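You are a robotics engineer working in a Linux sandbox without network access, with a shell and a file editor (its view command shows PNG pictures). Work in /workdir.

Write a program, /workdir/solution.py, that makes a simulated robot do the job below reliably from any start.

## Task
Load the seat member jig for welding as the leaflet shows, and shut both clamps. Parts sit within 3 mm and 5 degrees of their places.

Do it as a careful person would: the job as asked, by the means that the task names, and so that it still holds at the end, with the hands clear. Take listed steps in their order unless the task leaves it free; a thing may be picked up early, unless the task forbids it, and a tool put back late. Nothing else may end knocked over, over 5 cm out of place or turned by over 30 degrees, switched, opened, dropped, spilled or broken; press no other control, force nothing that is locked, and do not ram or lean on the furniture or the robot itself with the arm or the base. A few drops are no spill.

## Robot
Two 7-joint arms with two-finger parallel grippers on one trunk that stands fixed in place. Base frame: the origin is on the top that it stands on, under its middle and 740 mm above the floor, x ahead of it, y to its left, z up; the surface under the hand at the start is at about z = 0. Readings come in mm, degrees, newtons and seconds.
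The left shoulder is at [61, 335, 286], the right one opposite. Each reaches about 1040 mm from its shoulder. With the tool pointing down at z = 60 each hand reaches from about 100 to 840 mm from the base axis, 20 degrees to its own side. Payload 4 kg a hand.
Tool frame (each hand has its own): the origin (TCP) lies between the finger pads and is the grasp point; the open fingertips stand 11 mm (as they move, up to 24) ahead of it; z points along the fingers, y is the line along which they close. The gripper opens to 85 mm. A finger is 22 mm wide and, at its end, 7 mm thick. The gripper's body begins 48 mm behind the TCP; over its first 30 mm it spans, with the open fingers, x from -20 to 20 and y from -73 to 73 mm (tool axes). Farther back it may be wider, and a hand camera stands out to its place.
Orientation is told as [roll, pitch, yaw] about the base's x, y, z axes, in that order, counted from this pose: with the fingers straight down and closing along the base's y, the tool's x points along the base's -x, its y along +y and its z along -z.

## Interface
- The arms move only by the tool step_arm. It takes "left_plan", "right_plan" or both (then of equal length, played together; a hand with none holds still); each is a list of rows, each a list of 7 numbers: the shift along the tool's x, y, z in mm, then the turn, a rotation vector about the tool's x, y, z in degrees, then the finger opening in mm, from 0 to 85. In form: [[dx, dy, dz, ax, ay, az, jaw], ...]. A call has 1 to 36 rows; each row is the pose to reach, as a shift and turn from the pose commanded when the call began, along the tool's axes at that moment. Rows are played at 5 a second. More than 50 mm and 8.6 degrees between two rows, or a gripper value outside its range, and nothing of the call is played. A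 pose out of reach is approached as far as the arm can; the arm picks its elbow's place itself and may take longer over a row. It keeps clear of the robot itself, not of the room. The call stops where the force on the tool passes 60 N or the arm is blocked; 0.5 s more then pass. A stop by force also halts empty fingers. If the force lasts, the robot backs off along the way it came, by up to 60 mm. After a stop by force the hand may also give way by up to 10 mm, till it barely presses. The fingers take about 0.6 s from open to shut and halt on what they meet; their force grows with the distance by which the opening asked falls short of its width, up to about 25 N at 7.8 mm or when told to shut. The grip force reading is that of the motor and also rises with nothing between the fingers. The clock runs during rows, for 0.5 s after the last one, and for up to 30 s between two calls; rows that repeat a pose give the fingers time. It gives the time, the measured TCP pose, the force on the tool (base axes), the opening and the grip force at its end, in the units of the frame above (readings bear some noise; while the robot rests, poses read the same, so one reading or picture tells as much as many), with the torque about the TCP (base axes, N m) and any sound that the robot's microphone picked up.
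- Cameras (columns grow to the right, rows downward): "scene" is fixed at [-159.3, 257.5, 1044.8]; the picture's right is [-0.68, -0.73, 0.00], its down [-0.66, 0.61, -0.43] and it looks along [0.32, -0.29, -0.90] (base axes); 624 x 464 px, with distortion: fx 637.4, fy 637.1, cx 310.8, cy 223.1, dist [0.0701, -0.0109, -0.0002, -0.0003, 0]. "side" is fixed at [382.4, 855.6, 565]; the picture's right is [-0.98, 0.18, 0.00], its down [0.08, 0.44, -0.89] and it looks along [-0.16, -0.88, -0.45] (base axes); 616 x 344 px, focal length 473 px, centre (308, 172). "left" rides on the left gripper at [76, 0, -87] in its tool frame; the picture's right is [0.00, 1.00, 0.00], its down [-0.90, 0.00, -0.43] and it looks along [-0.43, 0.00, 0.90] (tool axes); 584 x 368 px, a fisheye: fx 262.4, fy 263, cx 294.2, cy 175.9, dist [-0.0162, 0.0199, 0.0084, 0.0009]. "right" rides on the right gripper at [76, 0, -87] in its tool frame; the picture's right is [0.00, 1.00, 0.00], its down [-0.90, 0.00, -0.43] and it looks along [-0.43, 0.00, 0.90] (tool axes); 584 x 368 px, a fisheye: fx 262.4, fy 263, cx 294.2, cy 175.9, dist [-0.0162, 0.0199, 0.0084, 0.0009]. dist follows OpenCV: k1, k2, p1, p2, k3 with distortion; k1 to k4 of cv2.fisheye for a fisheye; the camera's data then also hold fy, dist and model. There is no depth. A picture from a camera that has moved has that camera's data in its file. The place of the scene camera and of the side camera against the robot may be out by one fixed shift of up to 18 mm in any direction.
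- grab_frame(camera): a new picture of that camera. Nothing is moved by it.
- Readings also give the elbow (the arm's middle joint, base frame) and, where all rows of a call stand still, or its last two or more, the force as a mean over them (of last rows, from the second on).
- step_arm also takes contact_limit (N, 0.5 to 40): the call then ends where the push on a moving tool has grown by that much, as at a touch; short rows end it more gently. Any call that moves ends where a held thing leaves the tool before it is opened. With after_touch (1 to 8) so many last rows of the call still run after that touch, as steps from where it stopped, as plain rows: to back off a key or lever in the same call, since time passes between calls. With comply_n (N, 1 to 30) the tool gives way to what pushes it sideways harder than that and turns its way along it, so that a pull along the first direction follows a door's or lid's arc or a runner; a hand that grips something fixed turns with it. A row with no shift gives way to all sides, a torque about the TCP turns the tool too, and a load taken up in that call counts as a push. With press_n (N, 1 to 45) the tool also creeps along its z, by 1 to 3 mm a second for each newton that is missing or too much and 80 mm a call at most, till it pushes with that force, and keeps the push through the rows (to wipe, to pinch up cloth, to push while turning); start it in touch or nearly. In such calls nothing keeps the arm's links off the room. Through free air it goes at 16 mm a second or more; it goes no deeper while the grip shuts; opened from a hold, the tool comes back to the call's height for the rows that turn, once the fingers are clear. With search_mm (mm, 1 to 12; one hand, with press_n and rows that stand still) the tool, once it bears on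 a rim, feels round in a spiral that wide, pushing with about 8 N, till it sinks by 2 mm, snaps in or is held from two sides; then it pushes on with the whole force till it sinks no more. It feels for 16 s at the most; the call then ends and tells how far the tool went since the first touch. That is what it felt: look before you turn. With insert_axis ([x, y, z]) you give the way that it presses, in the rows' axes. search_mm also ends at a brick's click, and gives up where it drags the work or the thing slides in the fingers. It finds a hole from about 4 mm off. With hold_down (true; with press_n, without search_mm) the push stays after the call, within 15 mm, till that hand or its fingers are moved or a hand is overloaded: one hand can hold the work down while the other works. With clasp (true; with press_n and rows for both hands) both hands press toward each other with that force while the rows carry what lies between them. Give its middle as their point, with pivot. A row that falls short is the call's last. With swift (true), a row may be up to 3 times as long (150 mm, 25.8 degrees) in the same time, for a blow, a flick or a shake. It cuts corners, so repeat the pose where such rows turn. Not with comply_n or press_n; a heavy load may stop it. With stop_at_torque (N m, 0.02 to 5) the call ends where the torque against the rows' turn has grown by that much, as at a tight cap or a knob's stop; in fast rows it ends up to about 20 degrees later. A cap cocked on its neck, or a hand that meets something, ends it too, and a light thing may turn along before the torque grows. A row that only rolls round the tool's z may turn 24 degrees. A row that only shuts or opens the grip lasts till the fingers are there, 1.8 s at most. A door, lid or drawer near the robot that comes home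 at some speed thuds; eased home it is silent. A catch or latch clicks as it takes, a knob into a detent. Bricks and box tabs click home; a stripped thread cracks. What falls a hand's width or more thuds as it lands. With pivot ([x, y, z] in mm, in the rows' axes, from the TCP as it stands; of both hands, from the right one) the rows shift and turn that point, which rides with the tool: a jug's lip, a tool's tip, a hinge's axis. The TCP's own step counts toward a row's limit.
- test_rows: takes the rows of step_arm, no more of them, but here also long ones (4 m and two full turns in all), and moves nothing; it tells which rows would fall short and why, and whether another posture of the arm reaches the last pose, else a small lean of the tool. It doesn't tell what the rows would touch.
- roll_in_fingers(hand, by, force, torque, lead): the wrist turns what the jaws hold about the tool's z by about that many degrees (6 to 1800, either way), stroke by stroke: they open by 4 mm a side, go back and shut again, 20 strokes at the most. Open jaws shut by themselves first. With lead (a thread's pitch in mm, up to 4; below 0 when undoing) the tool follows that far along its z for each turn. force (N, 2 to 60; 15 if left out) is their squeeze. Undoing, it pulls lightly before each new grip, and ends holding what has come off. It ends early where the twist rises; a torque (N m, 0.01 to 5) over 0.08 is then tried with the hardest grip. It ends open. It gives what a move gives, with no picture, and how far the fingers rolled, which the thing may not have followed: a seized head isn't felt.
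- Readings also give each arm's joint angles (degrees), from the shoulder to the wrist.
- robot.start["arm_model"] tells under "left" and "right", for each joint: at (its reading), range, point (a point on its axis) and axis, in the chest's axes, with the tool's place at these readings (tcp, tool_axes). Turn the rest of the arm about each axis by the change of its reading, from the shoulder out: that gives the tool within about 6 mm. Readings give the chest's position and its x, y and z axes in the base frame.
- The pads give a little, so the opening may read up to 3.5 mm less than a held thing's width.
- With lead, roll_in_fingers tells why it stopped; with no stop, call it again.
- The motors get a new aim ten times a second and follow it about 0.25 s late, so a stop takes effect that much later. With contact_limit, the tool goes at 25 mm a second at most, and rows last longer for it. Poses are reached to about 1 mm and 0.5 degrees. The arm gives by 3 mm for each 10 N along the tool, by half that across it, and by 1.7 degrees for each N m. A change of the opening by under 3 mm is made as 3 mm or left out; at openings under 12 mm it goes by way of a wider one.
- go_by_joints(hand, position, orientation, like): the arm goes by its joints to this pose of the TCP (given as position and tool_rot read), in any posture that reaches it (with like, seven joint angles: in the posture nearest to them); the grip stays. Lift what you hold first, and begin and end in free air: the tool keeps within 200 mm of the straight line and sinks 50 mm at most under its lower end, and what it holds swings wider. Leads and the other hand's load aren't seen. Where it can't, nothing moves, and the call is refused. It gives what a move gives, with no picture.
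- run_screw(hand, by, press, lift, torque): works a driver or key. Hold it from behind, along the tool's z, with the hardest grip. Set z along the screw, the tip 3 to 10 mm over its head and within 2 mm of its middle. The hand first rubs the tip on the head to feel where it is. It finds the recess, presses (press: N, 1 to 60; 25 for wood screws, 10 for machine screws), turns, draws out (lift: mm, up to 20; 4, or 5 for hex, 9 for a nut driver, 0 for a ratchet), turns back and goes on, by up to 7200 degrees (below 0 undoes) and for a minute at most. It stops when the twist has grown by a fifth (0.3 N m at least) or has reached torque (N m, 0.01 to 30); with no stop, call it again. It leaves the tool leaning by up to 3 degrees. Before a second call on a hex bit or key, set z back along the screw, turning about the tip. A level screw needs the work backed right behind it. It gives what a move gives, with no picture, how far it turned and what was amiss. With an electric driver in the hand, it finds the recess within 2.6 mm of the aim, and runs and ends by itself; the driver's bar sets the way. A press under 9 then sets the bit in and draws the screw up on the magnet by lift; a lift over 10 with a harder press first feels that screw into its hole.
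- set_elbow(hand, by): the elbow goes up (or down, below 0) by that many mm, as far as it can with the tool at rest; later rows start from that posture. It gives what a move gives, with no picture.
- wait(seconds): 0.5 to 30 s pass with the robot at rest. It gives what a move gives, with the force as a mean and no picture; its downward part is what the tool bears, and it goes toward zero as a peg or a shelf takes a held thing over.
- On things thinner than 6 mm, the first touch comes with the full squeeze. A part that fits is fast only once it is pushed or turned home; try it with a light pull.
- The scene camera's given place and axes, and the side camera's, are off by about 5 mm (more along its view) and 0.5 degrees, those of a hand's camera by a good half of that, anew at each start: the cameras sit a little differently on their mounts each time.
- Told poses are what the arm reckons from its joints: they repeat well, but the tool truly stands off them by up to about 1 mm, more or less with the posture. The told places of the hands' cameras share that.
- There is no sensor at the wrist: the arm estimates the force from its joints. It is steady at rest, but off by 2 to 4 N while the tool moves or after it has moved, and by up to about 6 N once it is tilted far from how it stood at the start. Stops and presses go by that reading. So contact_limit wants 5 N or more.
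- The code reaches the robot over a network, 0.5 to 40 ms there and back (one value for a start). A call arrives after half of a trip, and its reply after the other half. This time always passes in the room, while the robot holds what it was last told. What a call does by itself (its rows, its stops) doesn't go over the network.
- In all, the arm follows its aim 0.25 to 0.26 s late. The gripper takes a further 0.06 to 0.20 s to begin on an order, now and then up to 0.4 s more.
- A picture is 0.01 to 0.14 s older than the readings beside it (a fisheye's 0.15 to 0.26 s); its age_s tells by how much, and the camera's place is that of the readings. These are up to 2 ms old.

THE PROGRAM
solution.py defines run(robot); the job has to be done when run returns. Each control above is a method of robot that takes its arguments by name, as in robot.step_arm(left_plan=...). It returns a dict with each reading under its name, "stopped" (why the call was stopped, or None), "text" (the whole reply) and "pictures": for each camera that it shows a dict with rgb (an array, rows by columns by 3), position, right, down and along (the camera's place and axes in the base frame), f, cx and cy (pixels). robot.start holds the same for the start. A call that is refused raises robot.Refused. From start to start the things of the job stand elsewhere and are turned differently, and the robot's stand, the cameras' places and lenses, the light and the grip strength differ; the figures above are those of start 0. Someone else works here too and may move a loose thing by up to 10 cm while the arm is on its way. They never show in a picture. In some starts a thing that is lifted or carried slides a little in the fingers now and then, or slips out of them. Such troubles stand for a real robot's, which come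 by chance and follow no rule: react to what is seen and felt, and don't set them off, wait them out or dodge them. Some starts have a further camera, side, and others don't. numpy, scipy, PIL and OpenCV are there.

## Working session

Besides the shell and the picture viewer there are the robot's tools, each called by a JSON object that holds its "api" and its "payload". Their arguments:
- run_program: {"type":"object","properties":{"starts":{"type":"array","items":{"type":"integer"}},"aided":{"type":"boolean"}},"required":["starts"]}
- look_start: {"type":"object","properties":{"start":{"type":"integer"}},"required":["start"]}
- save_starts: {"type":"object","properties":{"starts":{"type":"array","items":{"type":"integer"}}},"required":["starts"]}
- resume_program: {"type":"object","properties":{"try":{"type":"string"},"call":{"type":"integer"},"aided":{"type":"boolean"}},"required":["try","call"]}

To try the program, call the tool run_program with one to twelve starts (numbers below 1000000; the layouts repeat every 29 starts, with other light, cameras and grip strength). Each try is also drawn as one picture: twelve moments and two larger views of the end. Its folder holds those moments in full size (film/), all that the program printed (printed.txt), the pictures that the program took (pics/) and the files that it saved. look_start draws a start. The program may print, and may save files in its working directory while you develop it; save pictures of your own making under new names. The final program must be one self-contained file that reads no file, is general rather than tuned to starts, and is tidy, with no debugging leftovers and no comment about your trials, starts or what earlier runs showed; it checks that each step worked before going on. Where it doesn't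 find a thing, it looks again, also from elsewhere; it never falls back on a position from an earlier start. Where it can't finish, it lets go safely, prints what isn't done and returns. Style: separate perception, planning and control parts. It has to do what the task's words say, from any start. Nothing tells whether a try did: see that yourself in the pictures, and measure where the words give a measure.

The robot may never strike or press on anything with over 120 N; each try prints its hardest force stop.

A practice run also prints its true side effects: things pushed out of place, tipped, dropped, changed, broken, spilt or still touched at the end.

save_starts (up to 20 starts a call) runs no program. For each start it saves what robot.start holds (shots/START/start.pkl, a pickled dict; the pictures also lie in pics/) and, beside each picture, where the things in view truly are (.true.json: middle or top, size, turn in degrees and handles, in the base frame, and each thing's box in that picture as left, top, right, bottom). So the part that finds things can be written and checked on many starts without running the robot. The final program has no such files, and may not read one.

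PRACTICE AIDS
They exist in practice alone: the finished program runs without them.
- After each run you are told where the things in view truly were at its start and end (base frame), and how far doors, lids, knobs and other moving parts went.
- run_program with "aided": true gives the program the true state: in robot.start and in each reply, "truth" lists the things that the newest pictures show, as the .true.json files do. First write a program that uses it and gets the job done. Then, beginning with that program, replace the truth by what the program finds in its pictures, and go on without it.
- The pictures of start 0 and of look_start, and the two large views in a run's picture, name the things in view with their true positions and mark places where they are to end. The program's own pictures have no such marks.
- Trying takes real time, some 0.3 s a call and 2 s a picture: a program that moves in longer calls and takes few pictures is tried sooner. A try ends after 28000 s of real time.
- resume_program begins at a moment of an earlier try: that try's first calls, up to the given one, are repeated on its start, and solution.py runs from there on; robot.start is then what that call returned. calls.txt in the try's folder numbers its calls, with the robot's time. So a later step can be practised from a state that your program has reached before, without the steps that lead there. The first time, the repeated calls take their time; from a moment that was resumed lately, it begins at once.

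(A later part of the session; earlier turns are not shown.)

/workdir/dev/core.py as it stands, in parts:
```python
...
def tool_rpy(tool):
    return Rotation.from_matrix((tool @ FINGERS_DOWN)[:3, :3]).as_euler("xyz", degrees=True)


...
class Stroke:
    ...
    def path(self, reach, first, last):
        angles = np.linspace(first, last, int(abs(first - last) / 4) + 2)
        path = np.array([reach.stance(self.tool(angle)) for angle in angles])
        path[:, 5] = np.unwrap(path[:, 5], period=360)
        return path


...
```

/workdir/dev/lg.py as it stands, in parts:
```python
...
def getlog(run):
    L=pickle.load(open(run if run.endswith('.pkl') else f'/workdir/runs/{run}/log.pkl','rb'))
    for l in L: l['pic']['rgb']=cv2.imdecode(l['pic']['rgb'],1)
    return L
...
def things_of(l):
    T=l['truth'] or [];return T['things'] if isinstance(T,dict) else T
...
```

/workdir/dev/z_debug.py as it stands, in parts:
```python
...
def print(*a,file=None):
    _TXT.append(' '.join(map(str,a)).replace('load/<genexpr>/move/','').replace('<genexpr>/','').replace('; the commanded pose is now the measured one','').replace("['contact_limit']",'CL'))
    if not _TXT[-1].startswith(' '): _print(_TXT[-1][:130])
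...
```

View /workdir/pics/a.png

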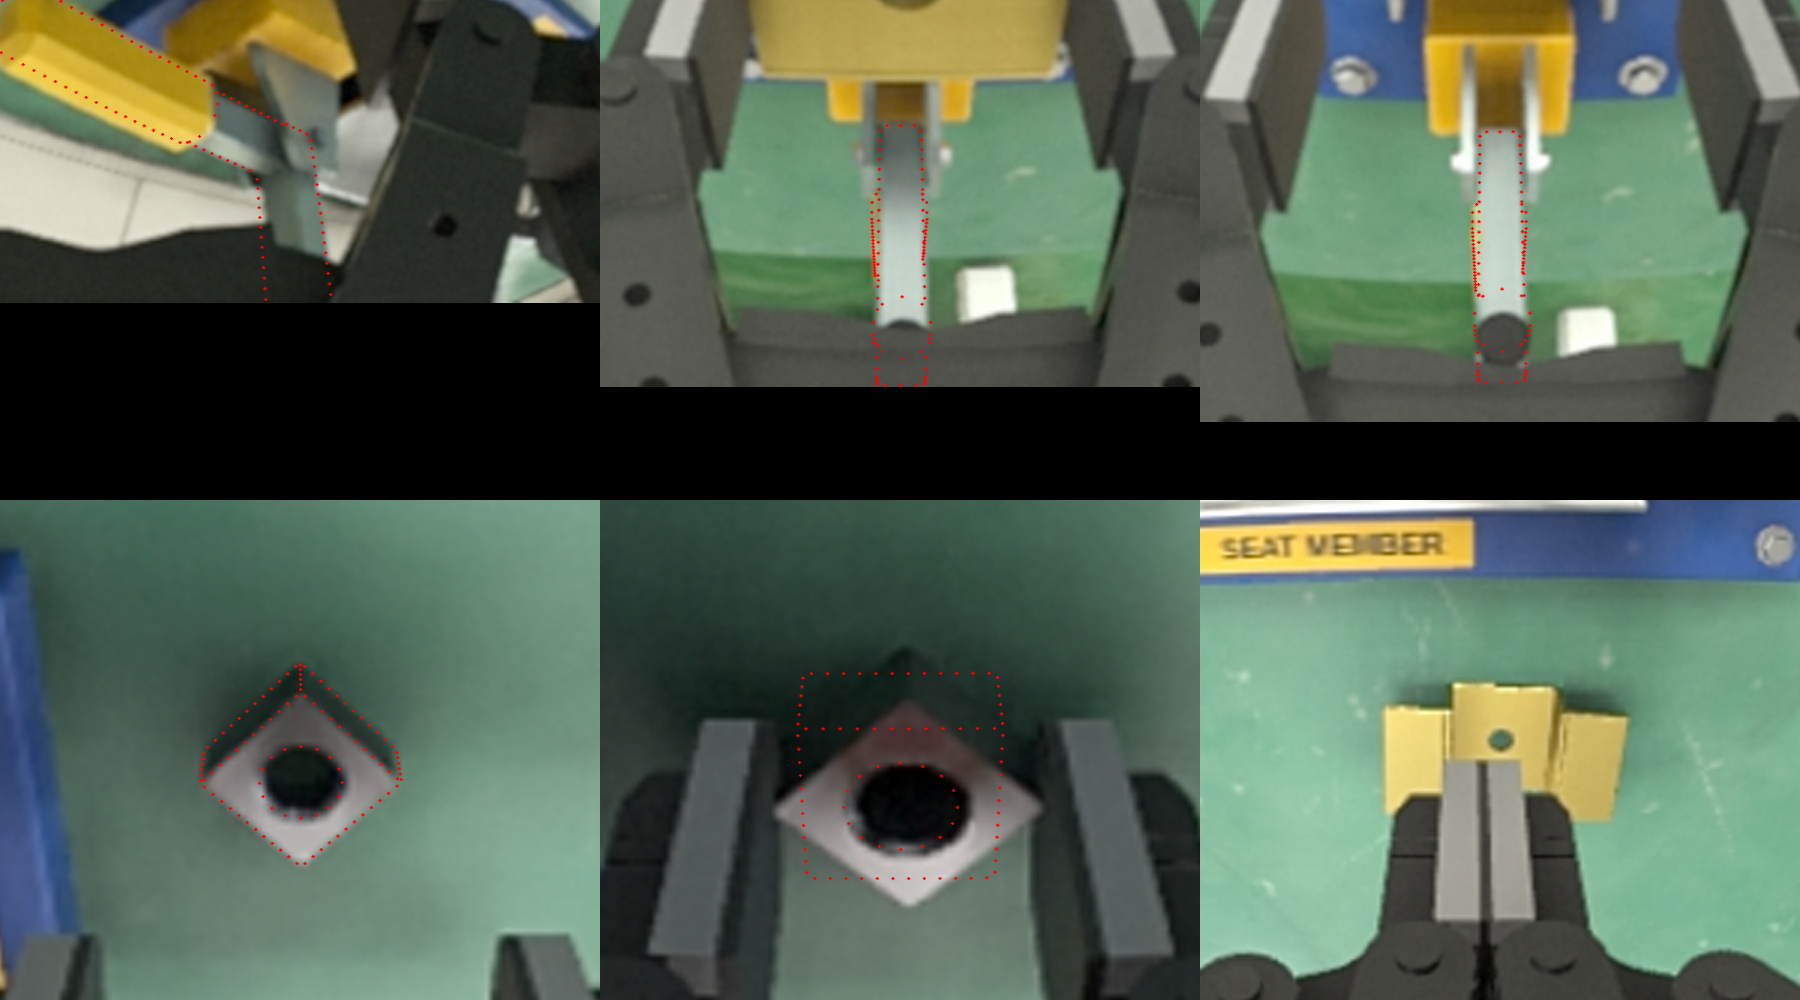

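```bash
cd /workdir && python - <<'EOF'
import sys;sys.path.insert(0,'dev')
from lg import *
L=getlog('014_start24')
for n in range(35,48):
    print(n,L[n]['tag'],[(t['centre'][1],t['yaw'],t['tilt']) for t in things_of(L[n]) if 'nut' in t['name']],L[n]['tool'][:3,3].round(),tool_rpy(L[n]['tool']).round(1),L[n]['width'])
EOF
sed -n '/confirm angle/,$p' runs/014_start24/debug.txt | cut -c1-190 | grep -v "pull" | head -36; for s in 2 25; do grep -B4 -A4 rub runs/014_start$s/debug.txt | cut -c1-170; done; grep seated runs/014_start19/debug.txt | tail -12
```

```text
35 do/load/<genexpr>/move/take [(-64.0, 0.0, 0), (-102.0, 0.0, 0)] [ 50. 111.  43.] [   0.1    0.  -111.7] 2.6
36 do/load/<genexpr>/move/deliver/check_load [(-64.0, 0.0, 0), (-102.0, 0.0, 0)] [284. -29. 121.] [ 0.1  0.2 -0.5] 2.6
37 do/load/<genexpr>/move/deliver/lower/check_load [(-64.0, 0.0, 0), (-102.0, 0.0, 0)] [284. -29.  82.] [ 0.  -0.3 -0.6] 2.6
38 do/load [(-64.0, 0.0, 0), (-102.0, 0.0, 0)] [284. -29. 134.] [-0.2  0.  -0.6] 12.9
39 do/load/<genexpr>/move/take [(-64.0, 0.0, 0), (-102.0, 0.0, 0)] [ 196. -386.   92.] [ 0.1  5.9 66.8] 73.6
40 do/load/<genexpr>/move/take [(-64.0, 0.0, 0), (-102.0, 0.0, 0)] [ 193. -390.   36.] [ 0.1  5.9 66.3] 50.8
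41 do/load/<genexpr>/move/deliver/check_load [(-64.0, 0.0, 0), (-102.0, 0.0, 0)] [ 285. -169.  112.] [ 0.2  6.1 90.2] 50.8
42 do/load/<genexpr>/move/deliver/lower/check_load [(-64.0, 0.0, 0), (-102.0, 0.0, 0)] [ 285. -170.   90.] [-0.1  2.2 90.4] 50.8
43 do/load/<genexpr>/move/deliver/lower/check_load [(-64.0, 4.0, 0), (-102.0, 0.0, 0)] [ 285. -170.   78.] [ 0.1  1.8 90.4] 50.8
44 do/load [(-64.0, 4.0, 0), (-102.0, 0.0, 0)] [ 285. -170.  126.] [ 0.2  1.8 90.4] 58.4
45 do/shut/check_clamp/look_round/look_at [(-64.0, 4.0, 0), (-102.0, 0.0, 0)] [307.  73. 218.] [  0.2 -14.7 179.9] 42.2
46 do/shut/check_clamp/look_round/look_at [(-64.0, 4.0, 0), (-102.0, 0.0, 0)] [ 307. -270.  215.] [  0.3 -15.2 179.9] 42.2
47 do/look_round/look_at [(-64.0, 4.0, 0), (-102.0, 0.0, 0)] [ 269. -100.  154.] [  -0.2    0.  -179.7] 42.2
  #34 confirm angle bracket [-0.7 -0.4 -0.  -0.  -0.  -0.3] 0.69
  t=270 do/take/line_to/_pl right CL [ 49.8 110.9  43.3] [   0.     0.  -111.7] F [-1.2 -0.2  0.3] w 26.1 
  #35 gripped angle bracket [ 0.4  0.1  0.   0.  -0.   0.2] true-est [-0.1  0.2  0.2] tilt 0 support 0.73
  #36 held angle bracket change [ 0.4 -0.1  0.5 -0.4  0.2 -0.3] support 0.8 true-est [-1.2 -0.3  0.3] tilt 0
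  t=286 do/deliver/lower/line_to/_pl right CL [283.4 -29.  110.9] [-0.3 -0.2 -0.4] F [-1.3  0.4 -2.2] w 2.6 
  t=289 do/deliver/lower/line_to/_pl right CL [284.4 -29.   81.7] [ 0.1 -0.3 -0.6] F [ 2.8 -0.1  1.5] w 2.6 
  #37 held angle bracket change [-0.1 -0.1 -0.4  0.1  0.1 -0. ] support 0.82 true-est [-1.2 -0.4  0.7] tilt 0
  #38 seated angle bracket 0.69 TRUE true-est [-0.3 -0.6  0.5] tilt 0
  unreachable do/approach left [ 283. -171.   67.   -0.   12.  180.]
  unreachable do/approach left [ 286. -171.   67.    0.   12.    0.]
  unreachable do/approach left [ 282. -171.   80.   -0.   12.  180.]
  #39 confirm bridge bracket [ 1.   0.6 -0.   0.   0.  -0.1] 0.74
  t=321 do/take/line_to/_pl left CL [ 193.5 -390.5   36.6] [ 0.1  5.9 66.3] F [-0.2  2.5  0.8] w 73.6 
  #40 gripped bridge bracket [-0.4 -0.2 -0.1  0.  -0.  -0.2] true-est [ 1.1 -0.7  1.1] tilt 0 support 0.77
  #41 held bridge bracket change [-1.  -0.1  2.4  0.   3.9 -0.1] support 0.72 true-est [ 0.4 -0.1  0.7] tilt 5
  t=337 do/deliver/lower/line_to/_pl left CL [ 284.7 -169.4  103. ] [ 0.2  2.1 90.1] F [ 0.6  0.  -1.8] w 50.8 
  t=340 do/deliver/lower/line_to/_pl left CL [ 285.1 -170.3   90.3] [-0.1  2.2 90.4] F [ 0.4 -1.1 -0.6] w 50.8 stopped in row 9 (left hand): the force on the tool changed by as much as was a
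  #42 held bridge bracket change [ 0.1 -0.2  0.3 -0.  -0.1 -0.1] support 0.75 true-est [ 1.2 -0.4  1. ] tilt 1
  t=346 do/deliver/lower/rub/_pl left [] [ 285.  -169.3   89.1] [-0.2  2.3 90.3] F [ 1.3 -0.8 -0.7] w 50.8 
  t=348 do/deliver/lower/line_to/_pl left CL [ 285.2 -170.2   78. ] [ 0.2  1.8 90.4] F [1.  0.6 4.4] w 50.8 
  #43 held bridge bracket change [-0.1 -0.1 -0.1  0.   0.3  0.2] support 0.75 true-est [ 0.  -0.5  1.2] tilt 1
  #44 seated bridge bracket 0.73 TRUE true-est [ 1.4 -0.5  0.1] tilt 0
  #45 lever -1.02 [('red', -0.0), ('yel', 95.0)]
  #46 lever -0.5 [('yel', -0.0), ('red', -0.0)]
  #47 seated channel 0.79 TRUE true-est [ 0.6 -0.5  0.1] tilt 0
  #47 seated weld nut 0.63 TRUE true-est [ 0.6 -0.5 -0.2] tilt 0
  #47 seated weld nut 0.67 TRUE true-est [ 0.6 -0.5 -0.2] tilt 0
  #47 seated angle bracket 0.64 TRUE true-est [-0.3 -0.6  0.5] tilt 0
  #47 seated bridge bracket 0.8 TRUE true-est [ 1.4 -0.5  0.1] tilt 0
The jig is loaded and both clamps are shut.
cpu 42
  #39 held bridge bracket change [ 0.   0.1 -0.5  0.3  0.5 -0. ] support 0.88 true-est [-1.6  0.8  0.4] tilt 0
  t=265 do/deliver/lower/line_to/_pl left CL [491.  459.3  91.9] [  0.   41.5 -45. ] F [ 0.3 -1.1  0.9] w 48.0 
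  t=268 do/deliver/lower/line_to/_pl left CL [490.6 459.6  79.7] [  0.3  41.7 -44.7] F [ 0.7 -2.2  0.3] w 48.0 stopped in row 9 (left hand): the force on the tool changed
  #40 held bridge bracket change [-0.5 -0.1  0.2 -0.   1.5  0.1] support 0.83 true-est [-1.   1.3  0.2] tilt 2
  t=274 do/deliver/lower/rub/_pl left [] [491.3 459.5  78.5] [  0.6  41.5 -44.7] F [ 0.  -1.4  0.2] w 48.0 
  t=276 do/deliver/lower/line_to/_pl left CL [491.  459.1  67.4] [  0.2  41.4 -45.1] F [ 0.1 -2.1  9.6] w 48.0 
  #41 held bridge bracket change [ 0.1  0.2  0.3  0.1 -0.5 -0.3] support 0.69 true-est [-1.4  0.8  1. ] tilt 2
  #42 seated bridge bracket 0.52 TRUE true-est [-1.4  1.1  0. ] tilt 0
  #43 seated bridge bracket 0.79 TRUE true-est [-1.4  1.1  0. ] tilt 0
  #38 held bridge bracket change [-0.1 -1.  -1.1  0.2 -0.  -0.1] support 0.81 true-est [ 0.4 -1.  -0.9] tilt 0
  t=270 do/deliver/lower/line_to/_pl left CL [486.2 464.1  88.9] [  0.    0.  134.9] F [ 1.3 -0.8 -1.6] w 47.9 
  t=272 do/deliver/lower/line_to/_pl left CL [486.3 464.7  77.7] [ -0.1   0.4 134.9] F [ 0.1  0.1 -0.5] w 47.9 stopped in row 8 (left hand): the force on the tool changed
  #39 held bridge bracket change [-0.   0.2  0.4 -0.3  0.5 -0. ] support 0.84 true-est [ 0.1 -0.8 -0.4] tilt 1
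  t=279 do/deliver/lower/rub/_pl left [] [486.  464.6  76.4] [  0.2   0.3 134.5] F [-1.2  0.9 -1.9] w 47.9 
  t=281 do/deliver/lower/line_to/_pl left CL [485.8 464.6  64.7] [ -0.1   0.  134.5] F [-4.5 -0.3  4.7] w 47.9 
  #40 held bridge bracket change [-0.3 -0.1 -0.1  0.2 -0.1 -0. ] support 0.82 true-est [-0.3 -1.1 -0.5] tilt 1
  #41 seated bridge bracket 0.79 TRUE true-est [-0.8 -0.7  0. ] tilt 0
  t=322 do/shut/swing/pull/line_to/_pl right CL [260.5 238.9  71.1] [  -0.3   20.  -135.1] F [-0.3 -0.2  1.3] w 42.5 
  #29 seated weld nut 0.65 TRUE true-est [ 0.2  0.4 -0.2] tilt 0
  #34 seated angle bracket 0.79 TRUE true-est [1.2 0.3 0.5] tilt 0
  #36 seated bridge bracket 0.0 TRUE true-est [ -28.8 -239.6  -38. ] tilt 0
  #37 seated bridge bracket 0.27 TRUE true-est [ -28.8 -239.6  -38. ] tilt 0
  #42 seated bridge bracket 0.63 TRUE true-est [0.2 0.4 0. ] tilt 0
  #45 seated channel 0.76 TRUE true-est [0.2 0.4 0.2] tilt 0
  #45 seated weld nut 0.77 TRUE true-est [ 0.2  0.4 -0.2] tilt 0
  #45 seated weld nut 0.56 TRUE true-est [ 0.2  0.4 -0.2] tilt 0
  #46 seated weld nut 0.57 TRUE true-est [ 0.2  0.4 -0.2] tilt 0
  #45 seated angle bracket 0.34 TRUE true-est [1.2 0.3 0.5] tilt 0
  #46 seated angle bracket 0.5 TRUE true-est [1.2 0.3 0.5] tilt 0
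  #45 seated bridge bracket 0.71 TRUE true-est [0.2 0.4 0. ] tilt 0
```

```bash
cd /workdir && ls && wc -l dev/*.py && cat dev/build.sh
```

```text
data
dev
pics
runs
shots
solution.py
start0
summ.py
summ2.py
   379 dev/a_models.py
   229 dev/b1_views.py
   210 dev/b2_parts.py
    41 dev/b3_room.py
    81 dev/b4_scene.py
   237 dev/c1_routes.py
   172 dev/c2_grasps.py
    45 dev/c3_clamps.py
  1937 dev/core.py
   164 dev/d_control.py
    14 dev/e1.py
    42 dev/e2.py
    18 dev/e3.py
   379 dev/e_job.py
    53 dev/e_survey.py
    89 dev/fitcore.py
    43 dev/lg.py
    30 dev/lib0.py
    20 dev/m1.py
    40 dev/m2.py
    15 dev/t1.py
    10 dev/t10.py
    21 dev/t11.py
    26 dev/t12.py
    15 dev/t13.py
    11 dev/t14.py
    14 dev/t15.py
    28 dev/t16.py
    26 dev/t2.py
    19 dev/t20.py
    10 dev/t21.py
    15 dev/t22.py
    17 dev/t23.py
     7 dev/t24.py
    14 dev/t25.py
    20 dev/t3.py
    11 dev/t4.py
    14 dev/t5.py
    27 dev/t6.py
    24 dev/t7.py
    30 dev/t8.py
    10 dev/t9.py
    40 dev/util.py
    91 dev/z_debug.py
  4738 total
#!/bin/bash
cd /workdir/dev; cat a_models.py b1_views.py b2_parts.py b3_room.py b4_scene.py c1_routes.py c2_grasps.py $(ls c3_*.py 2>/dev/null) d_control.py e_job.py > core.py
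cat core.py "$@" > ../solution.py; python -c "import ast;ast.parse(open('../solution.py').read())"; wc -l core.py
```

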